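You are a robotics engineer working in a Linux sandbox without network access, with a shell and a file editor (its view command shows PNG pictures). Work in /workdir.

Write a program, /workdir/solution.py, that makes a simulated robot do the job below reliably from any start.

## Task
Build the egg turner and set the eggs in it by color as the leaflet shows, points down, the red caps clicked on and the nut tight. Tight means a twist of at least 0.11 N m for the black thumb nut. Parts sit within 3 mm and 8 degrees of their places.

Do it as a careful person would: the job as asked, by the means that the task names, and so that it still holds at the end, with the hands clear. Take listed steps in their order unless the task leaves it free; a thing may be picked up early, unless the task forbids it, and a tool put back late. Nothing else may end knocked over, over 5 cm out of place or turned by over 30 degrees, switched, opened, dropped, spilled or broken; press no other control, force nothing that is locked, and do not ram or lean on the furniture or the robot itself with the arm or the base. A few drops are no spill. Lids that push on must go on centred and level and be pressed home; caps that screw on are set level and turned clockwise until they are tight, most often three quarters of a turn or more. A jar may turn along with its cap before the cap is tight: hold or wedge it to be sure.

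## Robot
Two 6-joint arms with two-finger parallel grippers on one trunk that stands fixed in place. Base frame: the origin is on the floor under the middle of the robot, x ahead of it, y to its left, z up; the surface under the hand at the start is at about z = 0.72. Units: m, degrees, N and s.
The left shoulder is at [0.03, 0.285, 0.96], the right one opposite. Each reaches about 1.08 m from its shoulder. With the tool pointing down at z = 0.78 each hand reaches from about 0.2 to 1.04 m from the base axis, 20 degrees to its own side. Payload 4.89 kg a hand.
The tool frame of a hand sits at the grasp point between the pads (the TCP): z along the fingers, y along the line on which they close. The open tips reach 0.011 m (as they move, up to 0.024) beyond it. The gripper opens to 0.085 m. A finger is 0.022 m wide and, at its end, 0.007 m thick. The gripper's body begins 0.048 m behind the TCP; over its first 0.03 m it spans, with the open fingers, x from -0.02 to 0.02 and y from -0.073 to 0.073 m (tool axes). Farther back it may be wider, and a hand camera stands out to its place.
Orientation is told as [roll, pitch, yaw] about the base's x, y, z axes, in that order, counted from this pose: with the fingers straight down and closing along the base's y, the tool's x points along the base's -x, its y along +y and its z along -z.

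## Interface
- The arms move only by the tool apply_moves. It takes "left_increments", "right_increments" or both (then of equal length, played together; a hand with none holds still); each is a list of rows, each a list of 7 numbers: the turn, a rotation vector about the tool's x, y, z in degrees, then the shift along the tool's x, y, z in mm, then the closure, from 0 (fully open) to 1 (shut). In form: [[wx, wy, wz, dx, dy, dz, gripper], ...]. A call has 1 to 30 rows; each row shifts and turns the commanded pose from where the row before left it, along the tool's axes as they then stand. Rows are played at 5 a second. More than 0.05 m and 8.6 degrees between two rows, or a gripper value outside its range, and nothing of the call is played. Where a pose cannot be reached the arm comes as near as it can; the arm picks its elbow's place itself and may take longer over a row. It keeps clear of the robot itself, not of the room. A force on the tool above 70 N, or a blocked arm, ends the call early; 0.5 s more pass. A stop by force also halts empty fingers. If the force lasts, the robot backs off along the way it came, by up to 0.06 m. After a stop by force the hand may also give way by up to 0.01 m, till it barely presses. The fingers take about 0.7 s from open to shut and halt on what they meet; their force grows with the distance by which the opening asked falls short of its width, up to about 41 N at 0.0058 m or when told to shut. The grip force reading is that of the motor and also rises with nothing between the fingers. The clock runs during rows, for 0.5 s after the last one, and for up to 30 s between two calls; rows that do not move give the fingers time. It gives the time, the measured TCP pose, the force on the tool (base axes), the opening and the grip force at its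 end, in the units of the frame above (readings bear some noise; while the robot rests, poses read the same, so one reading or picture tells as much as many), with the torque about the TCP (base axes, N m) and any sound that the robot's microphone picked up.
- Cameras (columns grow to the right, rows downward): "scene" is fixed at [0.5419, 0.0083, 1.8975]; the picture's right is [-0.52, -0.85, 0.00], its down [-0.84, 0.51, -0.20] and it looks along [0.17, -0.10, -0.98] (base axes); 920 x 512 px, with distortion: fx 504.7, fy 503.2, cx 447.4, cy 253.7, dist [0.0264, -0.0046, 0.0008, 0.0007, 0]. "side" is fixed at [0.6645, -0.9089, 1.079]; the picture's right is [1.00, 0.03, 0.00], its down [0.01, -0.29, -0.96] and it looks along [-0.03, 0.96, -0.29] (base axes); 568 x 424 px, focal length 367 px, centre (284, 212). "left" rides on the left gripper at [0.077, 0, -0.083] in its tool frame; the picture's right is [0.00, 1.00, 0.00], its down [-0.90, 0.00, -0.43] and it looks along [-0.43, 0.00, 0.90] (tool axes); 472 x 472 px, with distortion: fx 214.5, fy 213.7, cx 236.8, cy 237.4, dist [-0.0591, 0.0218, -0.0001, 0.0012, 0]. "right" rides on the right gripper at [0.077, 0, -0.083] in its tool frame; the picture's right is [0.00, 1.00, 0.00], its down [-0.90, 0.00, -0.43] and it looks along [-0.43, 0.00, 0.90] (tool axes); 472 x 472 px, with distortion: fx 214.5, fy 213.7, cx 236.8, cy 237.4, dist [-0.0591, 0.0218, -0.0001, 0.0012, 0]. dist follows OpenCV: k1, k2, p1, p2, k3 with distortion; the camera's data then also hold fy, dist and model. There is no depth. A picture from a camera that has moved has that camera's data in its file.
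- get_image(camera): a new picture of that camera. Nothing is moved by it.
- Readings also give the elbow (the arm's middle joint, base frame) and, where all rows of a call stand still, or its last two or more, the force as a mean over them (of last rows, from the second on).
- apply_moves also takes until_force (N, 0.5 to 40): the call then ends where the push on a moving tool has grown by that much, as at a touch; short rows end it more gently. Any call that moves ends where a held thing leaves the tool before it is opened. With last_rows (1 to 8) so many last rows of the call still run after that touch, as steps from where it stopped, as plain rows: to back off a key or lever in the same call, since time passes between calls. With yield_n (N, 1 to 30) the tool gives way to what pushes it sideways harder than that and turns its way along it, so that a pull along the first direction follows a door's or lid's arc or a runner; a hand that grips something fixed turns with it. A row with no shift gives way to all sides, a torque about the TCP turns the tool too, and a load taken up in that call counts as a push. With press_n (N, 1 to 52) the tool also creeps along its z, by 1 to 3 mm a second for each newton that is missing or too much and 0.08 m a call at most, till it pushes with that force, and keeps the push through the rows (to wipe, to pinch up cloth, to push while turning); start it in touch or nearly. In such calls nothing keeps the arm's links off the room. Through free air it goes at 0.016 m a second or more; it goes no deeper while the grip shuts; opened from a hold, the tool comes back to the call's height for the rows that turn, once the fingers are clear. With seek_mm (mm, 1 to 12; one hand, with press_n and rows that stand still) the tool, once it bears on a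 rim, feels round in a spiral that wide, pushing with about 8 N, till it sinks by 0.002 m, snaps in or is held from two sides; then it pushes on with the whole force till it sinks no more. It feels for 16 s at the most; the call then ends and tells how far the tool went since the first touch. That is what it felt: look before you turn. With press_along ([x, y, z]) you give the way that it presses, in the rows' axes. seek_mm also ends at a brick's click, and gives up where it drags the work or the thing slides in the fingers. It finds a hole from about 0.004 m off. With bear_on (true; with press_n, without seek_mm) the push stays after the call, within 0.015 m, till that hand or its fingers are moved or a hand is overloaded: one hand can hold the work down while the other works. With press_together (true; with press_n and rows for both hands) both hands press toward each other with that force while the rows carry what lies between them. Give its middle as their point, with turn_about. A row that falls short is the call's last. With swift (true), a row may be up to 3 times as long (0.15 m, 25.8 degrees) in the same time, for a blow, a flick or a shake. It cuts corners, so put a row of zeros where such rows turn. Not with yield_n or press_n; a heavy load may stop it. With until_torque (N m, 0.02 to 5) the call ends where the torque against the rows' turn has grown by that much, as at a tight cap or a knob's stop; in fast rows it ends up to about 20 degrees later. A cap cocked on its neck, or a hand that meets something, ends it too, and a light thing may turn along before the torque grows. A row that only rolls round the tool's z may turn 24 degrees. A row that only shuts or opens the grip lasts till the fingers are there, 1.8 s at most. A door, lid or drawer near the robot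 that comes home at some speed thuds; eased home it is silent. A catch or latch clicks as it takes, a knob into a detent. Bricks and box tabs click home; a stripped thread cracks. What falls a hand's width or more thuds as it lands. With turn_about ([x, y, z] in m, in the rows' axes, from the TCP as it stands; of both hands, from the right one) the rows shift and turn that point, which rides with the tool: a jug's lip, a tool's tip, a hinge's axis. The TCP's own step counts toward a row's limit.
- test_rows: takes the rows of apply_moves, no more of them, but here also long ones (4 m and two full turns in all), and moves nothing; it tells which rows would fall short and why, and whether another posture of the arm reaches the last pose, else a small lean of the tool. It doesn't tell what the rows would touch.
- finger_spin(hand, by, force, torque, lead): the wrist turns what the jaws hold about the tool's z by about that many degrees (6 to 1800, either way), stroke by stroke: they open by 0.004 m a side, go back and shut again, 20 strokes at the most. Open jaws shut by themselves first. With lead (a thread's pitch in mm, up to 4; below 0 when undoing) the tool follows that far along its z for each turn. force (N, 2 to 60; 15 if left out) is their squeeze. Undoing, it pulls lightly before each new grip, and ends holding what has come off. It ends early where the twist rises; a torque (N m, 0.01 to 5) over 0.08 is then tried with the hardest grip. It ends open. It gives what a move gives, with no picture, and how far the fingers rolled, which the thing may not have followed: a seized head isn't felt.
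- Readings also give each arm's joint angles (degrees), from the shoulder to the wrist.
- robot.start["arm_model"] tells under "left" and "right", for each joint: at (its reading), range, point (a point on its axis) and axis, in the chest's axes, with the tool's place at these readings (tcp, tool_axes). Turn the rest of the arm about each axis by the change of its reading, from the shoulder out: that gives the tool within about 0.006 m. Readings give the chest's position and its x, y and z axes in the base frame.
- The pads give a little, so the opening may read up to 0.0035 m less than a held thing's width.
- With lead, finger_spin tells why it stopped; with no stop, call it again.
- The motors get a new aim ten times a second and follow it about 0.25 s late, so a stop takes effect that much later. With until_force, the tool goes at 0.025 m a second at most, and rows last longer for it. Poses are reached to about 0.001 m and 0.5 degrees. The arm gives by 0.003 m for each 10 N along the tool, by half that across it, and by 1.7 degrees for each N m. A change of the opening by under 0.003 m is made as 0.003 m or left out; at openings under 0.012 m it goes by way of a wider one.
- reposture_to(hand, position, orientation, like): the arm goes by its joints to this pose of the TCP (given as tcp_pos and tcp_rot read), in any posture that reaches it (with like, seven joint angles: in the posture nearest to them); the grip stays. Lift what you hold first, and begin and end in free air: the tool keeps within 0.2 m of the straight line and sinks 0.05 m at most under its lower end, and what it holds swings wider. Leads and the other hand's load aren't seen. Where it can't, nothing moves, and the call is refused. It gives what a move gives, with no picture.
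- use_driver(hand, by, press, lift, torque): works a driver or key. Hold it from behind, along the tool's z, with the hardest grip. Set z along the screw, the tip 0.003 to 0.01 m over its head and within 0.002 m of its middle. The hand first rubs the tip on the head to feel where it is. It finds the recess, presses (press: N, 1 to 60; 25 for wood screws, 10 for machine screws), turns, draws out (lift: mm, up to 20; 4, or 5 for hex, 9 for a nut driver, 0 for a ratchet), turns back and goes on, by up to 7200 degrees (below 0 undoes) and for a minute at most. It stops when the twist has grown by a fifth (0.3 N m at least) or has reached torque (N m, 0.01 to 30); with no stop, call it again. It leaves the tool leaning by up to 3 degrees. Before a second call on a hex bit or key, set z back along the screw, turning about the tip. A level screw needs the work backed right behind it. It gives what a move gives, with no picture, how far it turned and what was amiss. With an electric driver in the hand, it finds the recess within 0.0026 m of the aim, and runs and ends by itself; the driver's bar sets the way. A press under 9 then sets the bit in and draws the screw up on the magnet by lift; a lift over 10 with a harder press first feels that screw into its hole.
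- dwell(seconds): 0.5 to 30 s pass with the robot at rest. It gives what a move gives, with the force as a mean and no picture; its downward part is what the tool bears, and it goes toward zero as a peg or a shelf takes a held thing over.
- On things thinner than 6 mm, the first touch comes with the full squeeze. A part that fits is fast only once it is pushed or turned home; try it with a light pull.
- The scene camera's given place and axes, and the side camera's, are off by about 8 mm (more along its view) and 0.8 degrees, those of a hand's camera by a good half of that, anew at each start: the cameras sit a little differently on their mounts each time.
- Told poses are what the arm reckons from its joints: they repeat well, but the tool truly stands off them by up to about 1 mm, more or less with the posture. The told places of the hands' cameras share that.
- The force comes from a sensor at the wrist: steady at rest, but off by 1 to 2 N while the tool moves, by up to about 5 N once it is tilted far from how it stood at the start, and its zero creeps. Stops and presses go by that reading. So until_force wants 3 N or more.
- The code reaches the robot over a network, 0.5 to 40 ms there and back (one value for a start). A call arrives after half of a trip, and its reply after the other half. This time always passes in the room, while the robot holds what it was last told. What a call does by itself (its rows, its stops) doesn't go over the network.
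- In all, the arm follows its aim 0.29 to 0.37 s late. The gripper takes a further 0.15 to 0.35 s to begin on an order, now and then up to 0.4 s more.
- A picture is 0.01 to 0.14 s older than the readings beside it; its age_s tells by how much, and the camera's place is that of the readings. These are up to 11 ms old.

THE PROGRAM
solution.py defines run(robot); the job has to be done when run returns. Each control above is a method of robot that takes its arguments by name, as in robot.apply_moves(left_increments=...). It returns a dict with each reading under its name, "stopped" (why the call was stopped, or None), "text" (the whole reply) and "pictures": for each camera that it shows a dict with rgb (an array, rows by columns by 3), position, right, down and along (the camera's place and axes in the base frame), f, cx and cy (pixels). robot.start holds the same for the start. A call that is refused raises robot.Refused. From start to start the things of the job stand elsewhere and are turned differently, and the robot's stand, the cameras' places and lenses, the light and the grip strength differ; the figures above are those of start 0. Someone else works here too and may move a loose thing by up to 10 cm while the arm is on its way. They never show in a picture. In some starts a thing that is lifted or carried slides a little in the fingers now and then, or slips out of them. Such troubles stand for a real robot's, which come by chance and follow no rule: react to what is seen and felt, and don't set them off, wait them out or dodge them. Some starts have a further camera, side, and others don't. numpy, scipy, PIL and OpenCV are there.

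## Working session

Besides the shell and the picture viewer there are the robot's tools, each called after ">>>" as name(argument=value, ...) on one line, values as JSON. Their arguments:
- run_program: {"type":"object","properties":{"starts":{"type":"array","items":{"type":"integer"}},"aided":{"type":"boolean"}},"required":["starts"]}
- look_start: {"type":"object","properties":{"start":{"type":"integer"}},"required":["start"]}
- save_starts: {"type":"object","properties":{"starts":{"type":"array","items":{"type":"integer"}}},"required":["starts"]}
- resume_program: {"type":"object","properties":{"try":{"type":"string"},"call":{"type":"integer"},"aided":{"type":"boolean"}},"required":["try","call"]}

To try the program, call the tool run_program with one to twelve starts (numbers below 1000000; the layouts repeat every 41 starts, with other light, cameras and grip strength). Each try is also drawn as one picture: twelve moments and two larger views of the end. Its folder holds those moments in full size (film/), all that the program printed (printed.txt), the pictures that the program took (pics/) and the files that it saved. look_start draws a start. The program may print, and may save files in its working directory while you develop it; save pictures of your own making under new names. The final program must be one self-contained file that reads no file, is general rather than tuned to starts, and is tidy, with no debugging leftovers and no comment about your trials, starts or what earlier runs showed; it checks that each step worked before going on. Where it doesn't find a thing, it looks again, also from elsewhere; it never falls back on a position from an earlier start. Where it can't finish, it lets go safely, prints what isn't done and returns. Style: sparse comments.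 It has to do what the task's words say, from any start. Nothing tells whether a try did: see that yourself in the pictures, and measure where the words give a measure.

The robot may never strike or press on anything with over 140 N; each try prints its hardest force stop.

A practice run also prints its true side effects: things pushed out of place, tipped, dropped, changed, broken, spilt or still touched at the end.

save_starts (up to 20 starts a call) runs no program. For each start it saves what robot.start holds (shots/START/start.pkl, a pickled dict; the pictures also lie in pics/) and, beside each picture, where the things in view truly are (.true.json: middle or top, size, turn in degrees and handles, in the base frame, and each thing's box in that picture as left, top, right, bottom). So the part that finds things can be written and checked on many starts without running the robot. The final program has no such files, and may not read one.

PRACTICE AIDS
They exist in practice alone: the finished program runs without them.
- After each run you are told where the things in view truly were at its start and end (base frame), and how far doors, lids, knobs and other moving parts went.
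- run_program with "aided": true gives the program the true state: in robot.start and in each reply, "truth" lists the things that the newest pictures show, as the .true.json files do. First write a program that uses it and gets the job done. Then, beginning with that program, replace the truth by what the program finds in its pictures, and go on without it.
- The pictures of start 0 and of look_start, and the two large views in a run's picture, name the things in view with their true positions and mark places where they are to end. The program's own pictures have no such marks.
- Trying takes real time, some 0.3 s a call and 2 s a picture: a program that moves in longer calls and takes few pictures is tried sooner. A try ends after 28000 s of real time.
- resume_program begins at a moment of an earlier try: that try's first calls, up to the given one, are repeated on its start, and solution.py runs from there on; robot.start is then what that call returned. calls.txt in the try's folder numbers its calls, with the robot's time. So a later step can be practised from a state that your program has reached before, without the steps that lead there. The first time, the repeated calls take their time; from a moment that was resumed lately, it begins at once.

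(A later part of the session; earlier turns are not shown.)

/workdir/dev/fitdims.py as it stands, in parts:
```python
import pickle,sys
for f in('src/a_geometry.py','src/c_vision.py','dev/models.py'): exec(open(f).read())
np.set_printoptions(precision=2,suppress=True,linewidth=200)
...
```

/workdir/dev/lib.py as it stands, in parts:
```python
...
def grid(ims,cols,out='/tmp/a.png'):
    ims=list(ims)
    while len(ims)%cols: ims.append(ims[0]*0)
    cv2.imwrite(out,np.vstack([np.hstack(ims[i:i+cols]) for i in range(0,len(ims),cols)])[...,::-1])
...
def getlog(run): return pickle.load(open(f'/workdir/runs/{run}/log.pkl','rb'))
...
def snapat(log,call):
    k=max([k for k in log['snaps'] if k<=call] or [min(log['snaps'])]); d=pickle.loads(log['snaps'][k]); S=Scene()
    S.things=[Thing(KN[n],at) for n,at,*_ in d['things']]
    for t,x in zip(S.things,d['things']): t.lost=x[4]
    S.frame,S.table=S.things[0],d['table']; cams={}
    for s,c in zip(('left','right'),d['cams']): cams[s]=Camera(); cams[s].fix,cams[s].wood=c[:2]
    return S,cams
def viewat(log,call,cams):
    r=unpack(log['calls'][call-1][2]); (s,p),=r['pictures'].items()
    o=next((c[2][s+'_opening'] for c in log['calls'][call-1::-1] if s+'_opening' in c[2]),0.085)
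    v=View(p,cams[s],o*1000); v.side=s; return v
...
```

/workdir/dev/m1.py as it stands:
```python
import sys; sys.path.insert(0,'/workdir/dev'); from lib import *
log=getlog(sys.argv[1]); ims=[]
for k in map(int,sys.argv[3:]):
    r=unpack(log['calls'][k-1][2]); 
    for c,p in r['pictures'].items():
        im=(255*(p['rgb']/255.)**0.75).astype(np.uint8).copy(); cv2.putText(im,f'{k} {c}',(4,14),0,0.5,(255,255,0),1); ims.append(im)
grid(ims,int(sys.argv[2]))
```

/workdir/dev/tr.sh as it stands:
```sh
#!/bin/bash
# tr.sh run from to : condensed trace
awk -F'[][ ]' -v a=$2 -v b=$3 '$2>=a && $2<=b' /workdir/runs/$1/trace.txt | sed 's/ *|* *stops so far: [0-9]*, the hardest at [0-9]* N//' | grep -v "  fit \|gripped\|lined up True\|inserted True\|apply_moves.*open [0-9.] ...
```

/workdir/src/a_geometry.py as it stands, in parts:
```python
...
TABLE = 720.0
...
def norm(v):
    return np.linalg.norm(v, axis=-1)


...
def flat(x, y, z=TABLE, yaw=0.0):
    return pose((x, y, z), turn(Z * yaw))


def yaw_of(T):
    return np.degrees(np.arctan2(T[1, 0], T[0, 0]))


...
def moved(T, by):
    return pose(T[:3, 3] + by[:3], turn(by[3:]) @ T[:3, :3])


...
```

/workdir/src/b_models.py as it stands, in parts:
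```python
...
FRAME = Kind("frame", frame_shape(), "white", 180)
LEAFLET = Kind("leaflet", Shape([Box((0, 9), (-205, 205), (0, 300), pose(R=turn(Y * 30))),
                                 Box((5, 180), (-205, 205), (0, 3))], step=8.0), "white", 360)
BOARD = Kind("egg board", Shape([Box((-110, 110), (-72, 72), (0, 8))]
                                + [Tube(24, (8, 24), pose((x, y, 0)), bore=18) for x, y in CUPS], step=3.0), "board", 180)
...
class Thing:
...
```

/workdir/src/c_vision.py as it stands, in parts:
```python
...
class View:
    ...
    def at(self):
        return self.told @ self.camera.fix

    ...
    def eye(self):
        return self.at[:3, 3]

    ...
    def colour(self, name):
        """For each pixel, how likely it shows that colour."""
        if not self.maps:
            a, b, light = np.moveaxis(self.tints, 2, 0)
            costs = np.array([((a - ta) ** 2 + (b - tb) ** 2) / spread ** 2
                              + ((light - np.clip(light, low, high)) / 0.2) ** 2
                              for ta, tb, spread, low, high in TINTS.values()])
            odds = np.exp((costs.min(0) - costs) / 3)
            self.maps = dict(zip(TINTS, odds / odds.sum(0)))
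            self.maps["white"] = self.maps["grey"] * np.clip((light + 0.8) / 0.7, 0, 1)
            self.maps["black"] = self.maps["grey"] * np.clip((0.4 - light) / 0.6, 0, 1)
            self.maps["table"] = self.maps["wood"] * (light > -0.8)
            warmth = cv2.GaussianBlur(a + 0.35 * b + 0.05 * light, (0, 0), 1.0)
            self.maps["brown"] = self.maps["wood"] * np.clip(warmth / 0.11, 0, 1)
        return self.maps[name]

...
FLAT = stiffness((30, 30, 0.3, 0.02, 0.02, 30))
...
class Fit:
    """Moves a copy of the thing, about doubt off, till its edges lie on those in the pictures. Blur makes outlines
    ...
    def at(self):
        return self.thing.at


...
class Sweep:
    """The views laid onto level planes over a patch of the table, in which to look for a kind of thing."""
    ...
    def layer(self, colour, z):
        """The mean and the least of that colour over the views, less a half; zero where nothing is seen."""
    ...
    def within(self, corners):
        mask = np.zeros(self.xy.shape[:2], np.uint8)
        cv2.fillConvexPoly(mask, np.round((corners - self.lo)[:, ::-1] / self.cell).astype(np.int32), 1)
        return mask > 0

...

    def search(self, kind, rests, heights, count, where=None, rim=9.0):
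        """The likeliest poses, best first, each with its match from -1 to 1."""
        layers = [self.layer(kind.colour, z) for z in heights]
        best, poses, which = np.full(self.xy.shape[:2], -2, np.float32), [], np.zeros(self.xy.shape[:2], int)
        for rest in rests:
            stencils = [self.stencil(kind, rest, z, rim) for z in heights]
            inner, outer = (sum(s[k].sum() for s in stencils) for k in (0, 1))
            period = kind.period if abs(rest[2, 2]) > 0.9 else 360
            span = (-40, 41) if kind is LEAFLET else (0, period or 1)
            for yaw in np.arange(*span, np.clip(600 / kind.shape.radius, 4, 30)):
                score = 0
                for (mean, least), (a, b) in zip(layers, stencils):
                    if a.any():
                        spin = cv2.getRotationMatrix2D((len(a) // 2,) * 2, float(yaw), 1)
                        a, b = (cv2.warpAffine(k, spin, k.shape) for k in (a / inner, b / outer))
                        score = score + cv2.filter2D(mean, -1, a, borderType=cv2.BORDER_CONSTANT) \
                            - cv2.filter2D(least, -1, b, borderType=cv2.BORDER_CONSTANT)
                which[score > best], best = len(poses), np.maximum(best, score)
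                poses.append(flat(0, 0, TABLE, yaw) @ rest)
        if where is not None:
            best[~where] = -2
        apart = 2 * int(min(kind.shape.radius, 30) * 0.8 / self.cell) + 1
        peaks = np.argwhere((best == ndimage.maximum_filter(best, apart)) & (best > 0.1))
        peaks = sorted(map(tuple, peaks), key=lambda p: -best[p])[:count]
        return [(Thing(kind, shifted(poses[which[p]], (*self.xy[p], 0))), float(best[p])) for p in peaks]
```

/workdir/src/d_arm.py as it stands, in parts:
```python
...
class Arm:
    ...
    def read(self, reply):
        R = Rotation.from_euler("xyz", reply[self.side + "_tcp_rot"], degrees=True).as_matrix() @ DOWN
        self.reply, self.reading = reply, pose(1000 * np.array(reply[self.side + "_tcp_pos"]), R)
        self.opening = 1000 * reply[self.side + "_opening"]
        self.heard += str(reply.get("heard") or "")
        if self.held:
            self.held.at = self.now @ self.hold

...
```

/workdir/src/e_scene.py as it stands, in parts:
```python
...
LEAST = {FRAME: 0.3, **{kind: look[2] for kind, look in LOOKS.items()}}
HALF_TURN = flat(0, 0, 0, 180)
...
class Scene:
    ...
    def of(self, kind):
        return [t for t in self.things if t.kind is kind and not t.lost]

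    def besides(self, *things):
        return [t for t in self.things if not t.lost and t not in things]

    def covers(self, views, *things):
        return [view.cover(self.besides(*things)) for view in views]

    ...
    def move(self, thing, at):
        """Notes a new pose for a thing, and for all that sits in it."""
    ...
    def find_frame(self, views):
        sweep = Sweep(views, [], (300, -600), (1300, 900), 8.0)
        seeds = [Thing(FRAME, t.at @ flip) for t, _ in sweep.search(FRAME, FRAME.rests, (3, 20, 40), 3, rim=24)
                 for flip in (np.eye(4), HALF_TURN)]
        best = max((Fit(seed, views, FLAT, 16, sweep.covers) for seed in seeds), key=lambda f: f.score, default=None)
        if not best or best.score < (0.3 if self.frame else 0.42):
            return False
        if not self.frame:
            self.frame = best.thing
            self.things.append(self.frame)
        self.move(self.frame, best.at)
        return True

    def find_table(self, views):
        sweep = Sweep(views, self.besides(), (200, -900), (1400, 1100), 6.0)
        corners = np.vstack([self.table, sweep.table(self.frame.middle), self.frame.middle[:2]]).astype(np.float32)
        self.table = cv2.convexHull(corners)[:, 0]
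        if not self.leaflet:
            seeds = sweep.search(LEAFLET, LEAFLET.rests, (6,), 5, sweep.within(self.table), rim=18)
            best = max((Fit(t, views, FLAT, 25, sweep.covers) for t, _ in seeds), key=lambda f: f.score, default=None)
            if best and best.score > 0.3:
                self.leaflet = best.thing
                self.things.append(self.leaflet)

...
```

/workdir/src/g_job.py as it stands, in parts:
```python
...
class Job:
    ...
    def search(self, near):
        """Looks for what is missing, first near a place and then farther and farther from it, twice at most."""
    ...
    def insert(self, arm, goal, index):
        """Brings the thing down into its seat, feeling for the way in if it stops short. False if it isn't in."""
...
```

```bash
cd /workdir && dev/tr.sh 016_start26 716 900 | grep -v "REARRANGE\|search\|=== ATT" | tail -62 | cut -c1-130
```

```text
[726 2216.0] ### DROPPED white egg [902.5  -49.23 781.16] 
[734 2233.2]   add white egg [894.93 -50.62 751.05] lean 53 yaw -1
[734 2233.2] !!! MISHAP the white egg slipped out
[740 2252.6]  pick right cost 27.6 at [895.09 -50.67 769.54] lean 0 roll 56 thing lean 55
[745 2260.1]  SLID [-0.45  0.02  3.27] [ 0.02  2.69 -0.03]
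[750 2276.3]  lowered to 0.9 white egg [-129.07 -175.63   38.22] lean [-0.11  0.  ]
[753 2278.9]  put white egg [-127.89 -175.51   37.51] lean [-0.23 -0.04]
[755 2284.1]  pick right cost 5.9 at [ 747.37 -144.46  769.8 ] lean 19 roll -28 thing lean 4
[764 2306.6]  lowered to -0.5 white egg [ 36.83 -34.76  42.06] lean [-0.05  0.01]
[768 2309.4]  put white egg [ 37.14 -34.67  42.57] lean [-0.01 -0.26]
[770 2313.8]  pick right cost 0.6 at [ 738.02 -219.94  771.55] lean 1 roll -20 thing lean 1
[777 2333.1] ### DROPPED white egg [857.22 -15.2  779.84] 
[781 2337.0]  lowered to 17.0 white egg [-37.06 -34.59  59.63] lean [ 0.07 -0.04]
[781 2337.0]  inserted False white egg [-37.06 -34.59  59.63] lean [ 0.07 -0.04]
[790 2355.9]   add white egg [858.87 -16.43 763.67] lean 5 yaw -17
[790 2355.9] !!! MISHAP the white egg slipped out
[790 2355.9] === REVIEW
[796 2370.4]    cradle 1 True cradle [  0.68 -36.07  19.76] lean [-1.25 -0.1 ] yaw -0.0
[796 2370.4]    cradle 2 True cradle [-1.46 37.47 19.87] lean [ 3.29 -0.04] yaw 0.0
[796 2370.4]    cradle 3 True cradle [ -0.37 104.01  19.64] lean [-1.51 -0.05] yaw -0.4
[796 2370.4]    motor True motor [  74.44 -105.23    7.69] lean [0.17 0.97] yaw -90.9
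[796 2370.4]    link bar True link bar [75.01 -0.64 65.74] lean [-0.11  0.78] yaw 89.9
[796 2370.4]    cap 1 True cap [ 75.68 -35.19  73.81] lean [-0.06 -0.32]
[796 2370.4]    cap 2 True cap [73.53 33.67 74.65] lean [ 2.16 -0.04]
[796 2370.4]    cap 3 True cap [ 74.26 105.21  74.59] lean [-0.94 -0.42]
[796 2370.4]    thumb nut True thumb nut [  75.   -105.29   73.39] lean [-0.03  1.86]
[796 2370.4]    back brown egg False None
[796 2370.4]    front brown egg True brown egg [-37.26 105.    42.78] lean [-0.34 -4.36]
[796 2370.4]    back blue egg True blue egg [35.59 36.01 43.13] lean [ 2.98 -3.25]
[796 2370.4]    front blue egg False None
[796 2370.4]    back white egg True white egg [ 37.38 -35.71  43.21] lean [-1.17 -2.38]
[796 2370.4]    front white egg True white egg [-36.34 -35.38  42.99] lean [-4.03 -1.36]
[799 2386.5]  pick left cost 3.9 at [945.51 119.89 775.58] lean 14 roll 9 thing lean 12
[810 2402.7]  lowered to 0.1 brown egg [ 37.45 105.31  42.65] lean [-0.12 -0.  ]
[814 2405.5]  put brown egg [ 37.34 105.39  42.6 ] lean [0.01 0.35]
[824 2459.1]   add blue egg [894.41  23.68 753.23] lean 43 yaw 91
[824 2459.1] !!! MISHAP no blue egg can be reached
[830 2478.5]  pick left cost 27.3 at [888.67  19.6  767.97] lean 21 roll 101 thing lean 44
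[840 2504.2]  SLID [-1.29  0.03  1.23] [ 0.01  9.04 -0.  ]
[840 2504.2]  lined up False blue egg [-127.14 -173.86   54.59] lean [-7.23  5.04]
[844 2510.3]  lowered to 1.9 blue egg [-127.28 -174.54   38.71] lean [ 0.11 -0.12]
[847 2512.8]  put blue egg [-128.18 -174.26   36.7 ] lean [ 0.05 -0.32]
[849 2517.5]  pick left cost 1.4 at [ 750.96 -146.05  770.2 ] lean 4 roll 77 thing lean 4
[859 2546.0]  lowered to -0.7 blue egg [-36.78  34.83  41.85] lean [0.03 0.13]
[863 2548.9]  put blue egg [-37.18  34.71  42.56] lean [ 0.31 -0.18]
[863 2548.9] === REVIEW
[869 2563.9]    cradle 1 True cradle [  0.4  -35.4   19.85] lean [-0.34 -0.06] yaw -0.1
[869 2563.9]    cradle 2 True cradle [-0.52 35.57 19.8 ] lean [0.47 0.09] yaw 180.0
[869 2563.9]    cradle 3 True cradle [  0.36 105.39  19.88] lean [0.46 0.23] yaw 179.8
[869 2563.9]    motor True motor [  73.98 -104.      8.01] lean [0.43 1.29] yaw -91.1
[869 2563.9]    link bar True link bar [74.85 -0.24 65.43] lean [0.02 2.39] yaw 90.2
[869 2563.9]    cap 1 True cap [ 74.95 -35.28  73.9 ] lean [0.28 0.35]
[869 2563.9]    cap 2 True cap [74.28 35.06 74.8 ] lean [1.29 0.79]
[869 2563.9]    cap 3 True cap [ 74.78 105.31  74.88] lean [0.52 0.89]
[869 2563.9]    thumb nut True thumb nut [  74.69 -104.57   73.28] lean [0.81 1.87]
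[869 2563.9]    back brown egg True brown egg [ 38.24 104.97  42.16] lean [-1.78  3.65]
[869 2563.9]    front brown egg True brown egg [-36.77 105.08  42.48] lean [-2.02 -0.48]
[869 2563.9]    back blue egg True blue egg [36.42 35.19 43.14] lean [-1.08 -1.32]
[869 2563.9]    front blue egg True blue egg [-37.6   34.83  43.16] lean [ 1.16 -2.27]
[869 2563.9]    back white egg True white egg [ 37.25 -35.46  43.39] lean [-1.74 -2.11]
[869 2563.9]    front white egg True white egg [-36.53 -35.18  43.35] lean [-3.6  -1.72]
[871 2574.0] END cpu 1084
```

```bash
cd /workdir && cat > /tmp/d2.py <<'EOF'
import sys; sys.path.insert(0,'/workdir/dev'); from lib import *
log=getlog('016_start26')
for calls in ((376,379),(383,386),(390,393),(397,400),(428,431),(477,480),(505,507,509)):
    S,cams=snapat(log,361)
    calls=[k for k in calls if log['calls'][k-1][0]=='get_image']
    V=[viewat(log,k,cams) for k in calls]
    tr=[t for k in calls for t in log['calls'][k-1][2].get('truth',[]) if 'frame' in t['name']]
    sweep = Sweep(V, [], (300, -600), (1300, 900), 8.0)
    c=sweep.search(FRAME, FRAME.rests, (3, 20, 40), 3, rim=24)
    print(calls,[(t['centre'],t['yaw']) for t in tr[:1]])
    for t,v in c:
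        f=[Fit(Thing(FRAME,t.at@fl),V,FLAT,16,sweep.covers) for fl in (np.eye(4),HALF_TURN)]
        print('   ',t.at[:2,3],round(yaw_of(t.at)),round(v,2),[(x.at[:2,3].round().tolist(),round(yaw_of(x.at)),round(float(x.score),2)) for x in f])
    if tr:
        f=Fit(Thing(FRAME,flat(*1000*np.array(tr[0]['centre'][:2]),TABLE,tr[0]['yaw']+90)),V,FLAT,4,sweep.covers); print('   true',f.at[:3,3],f.score,f.sharp,f.seen)
EOF
python3 /tmp/d2.py
```

```text
[376, 379] [([0.889, 0.029, 0.751], -100.0)]
    [900.  24.] 48 0.3 [([894.0, 26.0], 47, 0.03), ([898.0, 20.0], -131, 0.03)]
    [956.  16.] 168 0.28 [([953.0, 18.0], 170, 0.07), ([942.0, 20.0], -10, 0.11)]
    [908. -56.] 84 0.26 [([921.0, -58.0], 80, 0.22), ([921.0, -59.0], -100, 0.22)]
   true [888.71  29.69 720.11] 0.5282313591769199 0.6565266335300584 1.5798549488054607
[383, 386] [([0.889, 0.029, 0.751], -100.0)]
    [900.  24.] 44 0.31 [([895.0, 25.0], 45, 0.04), ([894.0, 23.0], -136, 0.04)]
    [956.  16.] 168 0.28 [([954.0, 18.0], 170, 0.08), ([943.0, 20.0], -10, 0.11)]
    [908. -56.] 84 0.26 [([921.0, -59.0], 80, 0.23), ([920.0, -59.0], -100, 0.21)]
   true [888.59  29.51 720.11] 0.5213675852712679 0.6566485158341565 1.581232876712329
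[390, 393] [([0.89, 0.029, 0.751], -100.0)]
    [900.  24.] 44 0.31 [([894.0, 24.0], 45, 0.04), ([893.0, 24.0], -136, 0.04)]
    [956.  16.] 168 0.28 [([952.0, 18.0], 170, 0.07), ([942.0, 19.0], -10, 0.11)]
    [908. -56.] 84 0.27 [([916.0, -54.0], 88, 0.07), ([922.0, -58.0], -97, 0.12)]
   true [889.44  28.59 720.18] 0.5104643185129688 0.6464555152608353 1.5773549488054608
[397, 400] [([0.89, 0.029, 0.751], -100.0)]
    [900.  24.] 44 0.31 [([893.0, 25.0], 45, 0.04), ([893.0, 23.0], -135, 0.04)]
    [956.  16.] 168 0.28 [([953.0, 18.0], 170, 0.07), ([943.0, 19.0], -10, 0.11)]
    [908. -56.] 84 0.26 [([909.0, -55.0], 85, 0.05), ([918.0, -57.0], -95, 0.08)]
   true [889.6   28.85 720.12] 0.5193900214778499 0.6500710320567938 1.582354948805461
[428, 431] [([0.89, 0.029, 0.751], -100.0)]
    [900.  24.] 48 0.31 [([896.0, 27.0], 48, 0.04), ([894.0, 20.0], -131, 0.03)]
    [956.  16.] 168 0.28 [([954.0, 17.0], 170, 0.07), ([942.0, 19.0], -10, 0.11)]
    [908. -56.] 84 0.26 [([915.0, -57.0], 89, 0.06), ([920.0, -57.0], -94, 0.08)]
   true [889.53  28.73 720.04] 0.5243016719602713 0.6458310489092701 1.5914615891263995
[477, 480] [([0.89, 0.028, 0.751], -100.0)]
    [900.  16.] 52 0.31 [([899.0, 17.0], 56, 0.04), ([901.0, 18.0], -123, 0.04)]
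    [956.  16.] 168 0.28 [([951.0, 18.0], 170, 0.07), ([943.0, 19.0], -10, 0.11)]
    [908. -56.] 84 0.26 [([919.0, -55.0], 87, 0.06), ([922.0, -58.0], -97, 0.11)]
   true [889.68  28.71 720.14] 0.5145336421911211 0.6399298639940728 1.5830360885148023
[505, 507, 509] [([0.899, 0.016, 0.751], -96.0)]
    [892.  16.] 176 0.36 [([899.0, 16.0], 174, 0.47), ([899.0, 16.0], -6, 0.58)]
    [932. -72.] 88 0.34 [([936.0, -75.0], 84, 0.15), ([937.0, -73.0], -96, 0.13)]
    [ 892. -168.] 4 0.24 [([890.0, -173.0], 2, 0.09), ([891.0, -175.0], -179, 0.07)]
   true [898.75  15.65 720.64] 0.5783317794469758 0.7246321221358455 2.639013992384779
```

```bash
cd /workdir && cat > /tmp/e1.py <<'EOF'
import sys; sys.path.insert(0,'/workdir/dev'); from ed import sub
sub('src/c_vision.py',('''    def search(self, kind, rests, heights, count, where=None, rim=9.0):
        """The likeliest poses, best first, each with its match from -1 to 1."""''','''    def search(self, kind, rests, heights, count, where=None, rim=9.0, span=None):
        """The likeliest poses, turned within the span if one is given, best first, each with its match from -1 to 1."""'''),
("""            span = (-40, 41) if kind is LEAFLET else (0, period or 1)
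            for yaw in np.arange(*span, np.clip""","""            for yaw in np.arange(*span or (0, period or 1), np.clip"""))
sub('src/e_scene.py',("sweep.within(self.table), rim=18)","sweep.within(self.table), 18, (-40, 41))"),
('''        if not best or best.score < (0.3 if self.frame else 0.42):
            return False
        if not self.frame:
            self.frame = best.thing
            self.things.append(self.frame)
        self.move(self.frame, best.at)
        return True
''','''        if best and best.score >= 0.42:
            self.frame = best.thing
            self.things.append(self.frame)
        return self.frame

    def relocate(self, base, views):
        """Finds the frame or the board again, with all that sits in it, after it has been moved."""
        riders, old, best = [t for t in self.besides() if t.base is base], base.at, None
        sweep = Sweep(views, self.besides(base, *riders), old[:2, 3] - 340, old[:2, 3] + 340, 6.0)
        seeds = sweep.search(base.kind, base.kind.rests, (3, 20, 40), 8, norm(sweep.xy - old[:2, 3]) < 170, 18,
                             yaw_of(old) + np.array([-40, 41]))
        for seed, _ in seeds:
            self.move(base, Fit(seed, views, FLAT, 16, sweep.covers).at)
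            fit = Fit(base, views, FLAT, 3, self.covers(views, base))
            best = fit if not best or fit.score > best.score else best
        found = best is not None and best.score > LEAST[base.kind]
        self.move(base, best.at if found else old)
        return found
'''))
sub('src/c_vision.py',("np.arange(*span or (0, period or 1), np.clip","np.arange(*((0, period or 1) if span is None else span), np.clip"))
EOF
python3 /tmp/e1.py; cat > /tmp/d2.py <<'EOF'
import sys; sys.path.insert(0,'/workdir/dev'); from lib import *
log=getlog('016_start26')
def snap2(log,call):
    S,cams=snapat(log,call); d=pickle.loads(log['snaps'][max(k for k in log['snaps'] if k<=call)])
    for t,x in zip(S.things,d['things']): t.base,t.seat=(None if x[2] is None else S.things[x[2]]),x[3]
    return S,cams
rng=np.random.default_rng(0)
for calls,sn in (((376,379),361),((383,386),361),((505,507,509),361),((865,867,869),863),((865,867,869),863),((867,869),863),((867,),863)):
    S,cams=snap2(log,sn)
    calls=[k for k in calls if log['calls'][k-1][0]=='get_image']
    V=[viewat(log,k,cams) for k in calls]
    if sn>800:
        S.move(S.frame,moved(S.frame.at,np.r_[rng.normal(size=2)*60,0,0,0,rng.normal()*15])); b=S.of(BOARD)[0]; print('board',b.at[:2,3],yaw_of(b.at)); S.move(b,moved(b.at,np.r_[rng.normal(size=2)*50,0,0,0,rng.normal()*15]))
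    tr=[t for k in calls for t in log['calls'][k-1][2].get('truth',[]) if 'frame' in t['name']]
    t=time.time(); r=S.relocate(S.frame,V)
    print(calls,[(t['centre'],t['yaw']) for t in tr[:1]],r,S.frame.at[:2,3],yaw_of(S.frame.at),Fit(S.frame,V,FLAT,2,S.covers(V,S.frame)).score,time.time()-t)
    if sn>800: print('   board',S.relocate(b,V),b.at[:2,3],yaw_of(b.at),Fit(b,V,FLAT,2,S.covers(V,b)).score)
EOF
python3 /tmp/d2.py
```

```text
[376, 379] [([0.889, 0.029, 0.751], -100.0)] False [790.5  100.66] -0.18832788245965826 0.001611725782963095 1.0464417934417725
[383, 386] [([0.889, 0.029, 0.751], -100.0)] False [790.5  100.66] -0.18832788245965826 0.0014009242809623294 1.0287134647369385
[505, 507, 509] [([0.899, 0.016, 0.751], -96.0)] False [790.5  100.66] -0.18832788245965826 0.01049575829191674 2.561980962753296
board [ 777.08 -224.49] 79.56160725853101
[865, 867, 869] [([0.899, 0.016, 0.751], -96.0)] True [898.97  15.78] -6.132320142843012 0.8353206135956541 3.4467203617095947
   board True [ 775.45 -224.79] 79.44946476305257 0.6250642355539707
board [ 777.08 -224.49] 79.56160725853101
[865, 867, 869] [([0.899, 0.016, 0.751], -96.0)] True [898.97  15.77] -6.132777857750658 0.8357117527926988 2.2748234272003174
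   board True [ 775.45 -224.79] 79.448277780043 0.6270121091330895
board [ 777.08 -224.49] 79.56160725853101
[867, 869] [([0.899, 0.016, 0.751], -96.0)] True [898.86  15.61] -6.164822507378844 0.840891826073149 2.387892007827759
   board True [ 775.4  -225.48] 79.38110635821813 0.6640552596392661
board [ 777.08 -224.49] 79.56160725853101
[867] [([0.899, 0.016, 0.751], -96.0)] False [923.33  78.62] -8.082093017860766 0.018216857963235286 1.0393030643463135
   board True [ 772.44 -230.03] 79.28998754195945 0.6812849445106359
```

```bash
cd /workdir && cat > /tmp/d3.py <<'EOF'
exec(open('/tmp/d2.py').read().split("rng=")[0])
ims=[]
for calls in ((376,379),(505,507,509)):
    S,cams=snap2(log,361); V=[viewat(log,k,cams) for k in calls]; base=S.frame; old=base.at
    riders=[t for t in S.besides() if t.base is base]
    sw=Sweep(V,S.besides(base,*riders),old[:2,3]-340,old[:2,3]+340,6.0)
    for c,z,k in (('white',3,0),('grey',3,0),('grey',40,0),('grey',3,1),('wood',3,0)):
        ims.append(cv2.resize(np.dstack([((sw.layer(c,z)[k][::-1,::-1]+.5)*255).astype(np.uint8)]*3),(300,300),interpolation=0))
    print([(t.at[:2,3].round().tolist(),round(yaw_of(t.at)),round(v,2)) for t,v in sw.search(FRAME,FRAME.rests,(3,20,40),8,norm(sw.xy-old[:2,3])<170,18,(-40,41))])
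grid(ims,5)
EOF
python3 /tmp/d3.py
```

```text
[([900.0, 19.0], 40, 0.29), ([780.0, -47.0], 8, 0.23)]
[([870.0, 13.0], 0, 0.3), ([924.0, 1.0], -20, 0.29), ([864.0, -35.0], 0, 0.28), ([858.0, 109.0], 12, 0.2), ([840.0, 169.0], 24, 0.16)]
```

View /tmp/a.png

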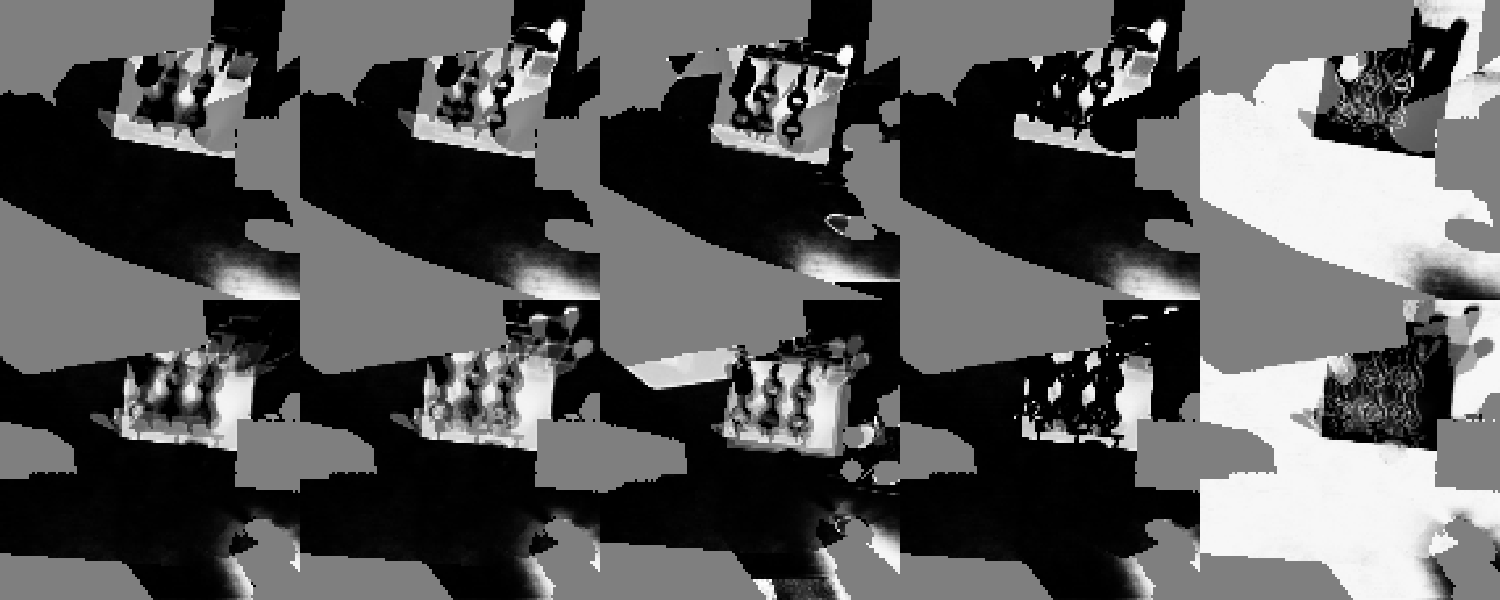

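```bash
cd /workdir && cat > /tmp/e1.py <<'EOF'
import sys; sys.path.insert(0,'/workdir/dev'); from ed import sub
sub('src/c_vision.py',('''where=None, rim=9.0, span=None):''','''where=None, rim=9.0, span=None, colour=None):'''),
("layers = [self.layer(kind.colour, z) for z in heights]","layers = [self.layer(colour or kind.colour, z) for z in heights]"),
("""            self.maps["table"] = self.maps["wood"] * (light > -0.8)
""","""            self.maps["table"], self.maps["any"] = self.maps["wood"] * (light > -0.8), 1 - self.maps["wood"]
"""))
sub('src/e_scene.py',("""        seeds = sweep.search(base.kind, base.kind.rests, (3, 20, 40), 8, norm(sweep.xy - old[:2, 3]) < 170, 18,
                             yaw_of(old) + np.array([-40, 41]))
        for seed, _ in seeds:
""","""        near, span = norm(sweep.xy - old[:2, 3]) < 170, yaw_of(old) + np.array([-40, 41])
        seeds = [seed for colour in ("any", base.kind.colour)
                 for seed, _ in sweep.search(base.kind, base.kind.rests, (3, 20), 3, near, 18, span, colour)]
        for seed in seeds:
"""))
EOF
python3 /tmp/e1.py; python3 /tmp/d2.py
```

```text
[376, 379] [([0.889, 0.029, 0.751], -100.0)] False [790.5  100.66] -0.18832788245965826 0.001611725782963095 1.7195439338684082
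[383, 386] [([0.889, 0.029, 0.751], -100.0)] False [790.5  100.66] -0.18832788245965826 0.0014009242809623294 1.4943649768829346
[505, 507, 509] [([0.899, 0.016, 0.751], -96.0)] False [790.5  100.66] -0.18832788245965826 0.01049575829191674 3.103792190551758
board [ 777.08 -224.49] 79.56160725853101
[865, 867, 869] [([0.899, 0.016, 0.751], -96.0)] True [898.97  15.77] -6.132789869062103 0.8347368267582621 3.297837734222412
   board True [ 775.45 -224.79] 79.45429915382928 0.626604876246789
board [ 777.08 -224.49] 79.56160725853101
[865, 867, 869] [([0.899, 0.016, 0.751], -96.0)] True [898.97  15.77] -6.132448618640551 0.835292897166787 3.4919722080230713
   board True [ 775.45 -224.78] 79.45814375167458 0.6263783497434982
board [ 777.08 -224.49] 79.56160725853101
[867, 869] [([0.899, 0.016, 0.751], -96.0)] True [898.85  15.61] -6.166733175826035 0.8458711742898725 2.4274277687072754
   board True [ 775.4  -225.48] 79.38282970312612 0.6636964866985386
board [ 777.08 -224.49] 79.56160725853101
[867] [([0.899, 0.016, 0.751], -96.0)] True [898.97  15.6 ] -6.164256757115888 0.8842076508555428 1.2381253242492676
   board True [ 773.24 -230.49] 78.74954319774855 0.7230269745408444
```

```bash
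cd /workdir && cat > /tmp/d3.py <<'EOF'
exec(open('/tmp/d2.py').read().split("rng=")[0])
for calls in ((376,379),(505,507,509)):
    S,cams=snap2(log,361); V=[viewat(log,k,cams) for k in calls]; base=S.frame; old=base.at
    riders=[t for t in S.besides() if t.base is base]
    for cov in (S.besides(base,*riders),[]):
      sw=Sweep(V,cov,old[:2,3]-340,old[:2,3]+340,6.0); print()
      for y in range(-30,30,10):
        for t,v in sw.search(FRAME,FRAME.rests,(3,20),1,norm(sw.xy-old[:2,3])<170,18,(y,y+10),'any'):
            f=Fit(t,V,FLAT,16,sw.covers); print(t.at[:2,3].round(),round(yaw_of(t.at)),round(v,2),f.at[:2,3].round(),round(yaw_of(f.at)),round(f.score,2))
EOF
python3 /tmp/d3.py
```

```text
[840.  49.] -22 0.32 [837.  44.] -18 0.04
[846.  43.] -16 0.34 [854.  36.] -10 0.12
[852.  43.] -10 0.33 [856.  36.] -10 0.11
[864.  61.] 0 0.3 [874.  57.] 0 0.08
[888.  43.] 18 0.3 [888.  45.] 13 0.04
[894.  49.] 28 0.34 [893.  58.] 29 0.05

[840.  43.] -22 0.34 [838.  39.] -14 0.04
[846.  43.] -16 0.35 [854.  36.] -10 0.14
[852.  43.] -10 0.34 [856.  36.] -10 0.13
[864.  43.] 0 0.31 [877.  34.] -4 0.09
[876.  43.] 18 0.32 [880.  41.] 15 0.04
[882.  49.] 28 0.33 [880.  53.] 27 0.04

[864.  31.] -22 0.3 [873.  29.] -20 0.07
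[864.  25.] -12 0.35 [867.  19.] -6 0.2
[864.  19.] -6 0.37 [861.  20.] -6 0.2
[870.  19.] 0 0.36 [871.  19.] -6 0.2
[870.  37.] 10 0.32 [875.  32.] 11 0.08
[936.  19.] 28 0.31 [932.  18.] 26 0.04

[864.  31.] -22 0.29 [872.  25.] -20 0.07
[864.  25.] -12 0.35 [865.  19.] -6 0.25
[870.  19.] -6 0.37 [882.  17.] -6 0.31
[870.  19.] 0 0.37 [873.  18.] -6 0.25
[870.  13.] 10 0.32 [878.  11.] 7 0.07
[894.  25.] 20 0.28 [897.  24.] 18 0.05
```

```bash
cd /workdir && cat > /tmp/e1.py <<'EOF'
import sys; sys.path.insert(0,'/workdir/dev'); from ed import sub
sub('src/e_scene.py',("""        near, span = norm(sweep.xy - old[:2, 3]) < 170, yaw_of(old) + np.array([-40, 41])
        seeds = [seed for colour in ("any", base.kind.colour)
                 for seed, _ in sweep.search(base.kind, base.kind.rests, (3, 20), 3, near, 18, span, colour)]
        for seed in seeds:
""","""        near, yaws = norm(sweep.xy - old[:2, 3]) < 170, yaw_of(old) + np.arange(-45, 45, 10)
        seeds = [pair for yaw in yaws for pair in sweep.search(base.kind, base.kind.rests, (3,), 2, near, 18, (yaw, yaw + 10), "any")]
        for seed, _ in sorted(seeds, key=lambda pair: -pair[1])[:8]:
"""))
EOF
python3 /tmp/e1.py; python3 /tmp/d2.py
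```

```text
[376, 379] [([0.889, 0.029, 0.751], -100.0)] True [888.68  29.73] -10.182269130178751 0.7852965419681844 2.924771547317505
[383, 386] [([0.889, 0.029, 0.751], -100.0)] True [888.55  29.54] -10.153571463468241 0.7735111107550842 2.6341516971588135
[505, 507, 509] [([0.899, 0.016, 0.751], -96.0)] True [898.68  15.63] -6.13762820753789 0.8057591430191289 4.083571434020996
board [ 777.08 -224.49] 79.56160725853101
[865, 867, 869] [([0.899, 0.016, 0.751], -96.0)] True [898.97  15.77] -6.131944460888389 0.8353536798789614 4.459773778915405
   board True [ 775.45 -224.78] 79.45995417823613 0.6270791479948494
board [ 777.08 -224.49] 79.56160725853101
[865, 867, 869] [([0.899, 0.016, 0.751], -96.0)] True [898.97  15.77] -6.134069697365992 0.8358678230957617 4.493147373199463
   board True [ 775.45 -224.81] 79.4529924541444 0.6308770816219457
board [ 777.08 -224.49] 79.56160725853101
[867, 869] [([0.899, 0.016, 0.751], -96.0)] True [898.85  15.61] -6.167323448780656 0.8456798250892804 2.008990526199341
   board True [ 775.39 -225.48] 79.38169789044534 0.6640305496189607
board [ 777.08 -224.49] 79.56160725853101
[867] [([0.899, 0.016, 0.751], -96.0)] True [898.97  15.59] -6.1649471058281105 0.8842208453547757 1.4975817203521729
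   board True [ 773.24 -230.5 ] 78.75410443813821 0.7158813447902982
```

```bash
cd /workdir && cat dev/replay.py; python3 dev/m1.py 016_start26 4 208 210 212 294 299 779 745 840;  dev/tr.sh 016_start26 201 216 >/dev/null; awk -F'[][ ]' '$2>=201 && $2<=216' runs/016_start26/trace.txt | cut -c1-170
```

```text
import pickle,sys,cv2,numpy as np
class Done(BaseException): pass
class Fake:
    class Refused(Exception): pass
    def __init__(self,log,stop=None):
        self.log,self.k,self.stop=log,0,stop; self.start=self.un(log['start']); self.truth=self.start.get('truth')
    def un(self,r):
        r=dict(r)
        if r.get('pictures'): r['pictures']={c:{**p,'rgb':cv2.imdecode(p['rgb'],1)} for c,p in r['pictures'].items()}
        return r
    def __getattr__(self,name):
        def call(**kw):
            if self.k>=len(self.log['calls']) or self.k==self.stop: raise Done()
            n,k,r=self.log['calls'][self.k]; self.k+=1
            if n!=name: print('diverged at',self.k,n,name); raise Done()
            if 'refused' in r: raise self.Refused(r['refused'])
            if r.get('truth'): self.truth=r['truth']
            return self.un(r)
        return call
def replay(run,patch=None,stop=None,src=None):
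    G={'__name__':'sol'}; exec(compile(open(src or f'/workdir/runs/{run}/solution.py').read(),'solution.py','exec'),G); G['REPLAY']=True
    f=Fake(pickle.load(open(f'/workdir/runs/{run}/log.pkl','rb')),stop); G['FAKE']=f
    if patch: patch(G)
    try: G['run'](f)
    except Done: pass
    return G
[201 410.6]    fit cap score 0.79 sharp 0.79 seen 1.00 moved [0.45 0.95 0.02] [-0.   -0.   -0.02]
[201 410.6]  pick left cost 6.0 at [918.35 -24.87 748.76] lean 13 roll -11 thing lean 0
[202 410.6]    apply_moves {'until_force': 5} z 747.3 F [-0.6, -0.5, 0.6] open 0.0315 
[203 414.9]    fit cap score 0.00 sharp 0.00 seen 0.00 moved [0. 0. 0.] [0. 0. 0.]
[206 418.2]  gripped 15.5 force 37.6
[208 422.1]    fit frame score 0.74 sharp 0.90 seen 0.50 moved [0.15 0.18 0.04] [0. 0. 0.]
[210 423.6]  SLID [ 2.11  0.   -1.95] [ 0.01  1.84 -0.  ]
[210 423.6]    fit frame score 0.77 sharp 0.89 seen 0.42 moved [ 0.1  -0.07  0.04] [0.   0.   0.01]
[212 425.1]    fit frame score 0.77 sharp 0.88 seen 0.39 moved [-0.13 -0.07  0.04] [ 0.   -0.    0.02]
[213 426.4]  lined up True cap [75.1  35.06 86.77] lean [-0.13 -0.1 ]
[214 426.4]    apply_moves {'until_force': 5} z 831.5 F [0.4, -0.5, 1.1] open 0.0155 stopped in row 3 (left hand): the force on the tool changed by as much
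[214 427.6]  lowered to 11.6 cap [75.3  34.76 85.57] lean [-0.13 -0.1 ]
[215 427.6]    apply_moves {'press_n': 10, 'seek_mm': 3} z 823.0 F [-1.3, 0.0, 2.1] open 0.0155 the left tool went since the first touch: [-0.002, 0.0021, -0.0082] | stop
[216 433.0]    apply_moves {'press_n': 50.0} z 817.2 F [-8.4, -0.8, 48.6] open 0.016 heard: snap
[216 435.7]  inserted True cap [76.29 36.   71.31] lean [-0.46 -1.67]
```

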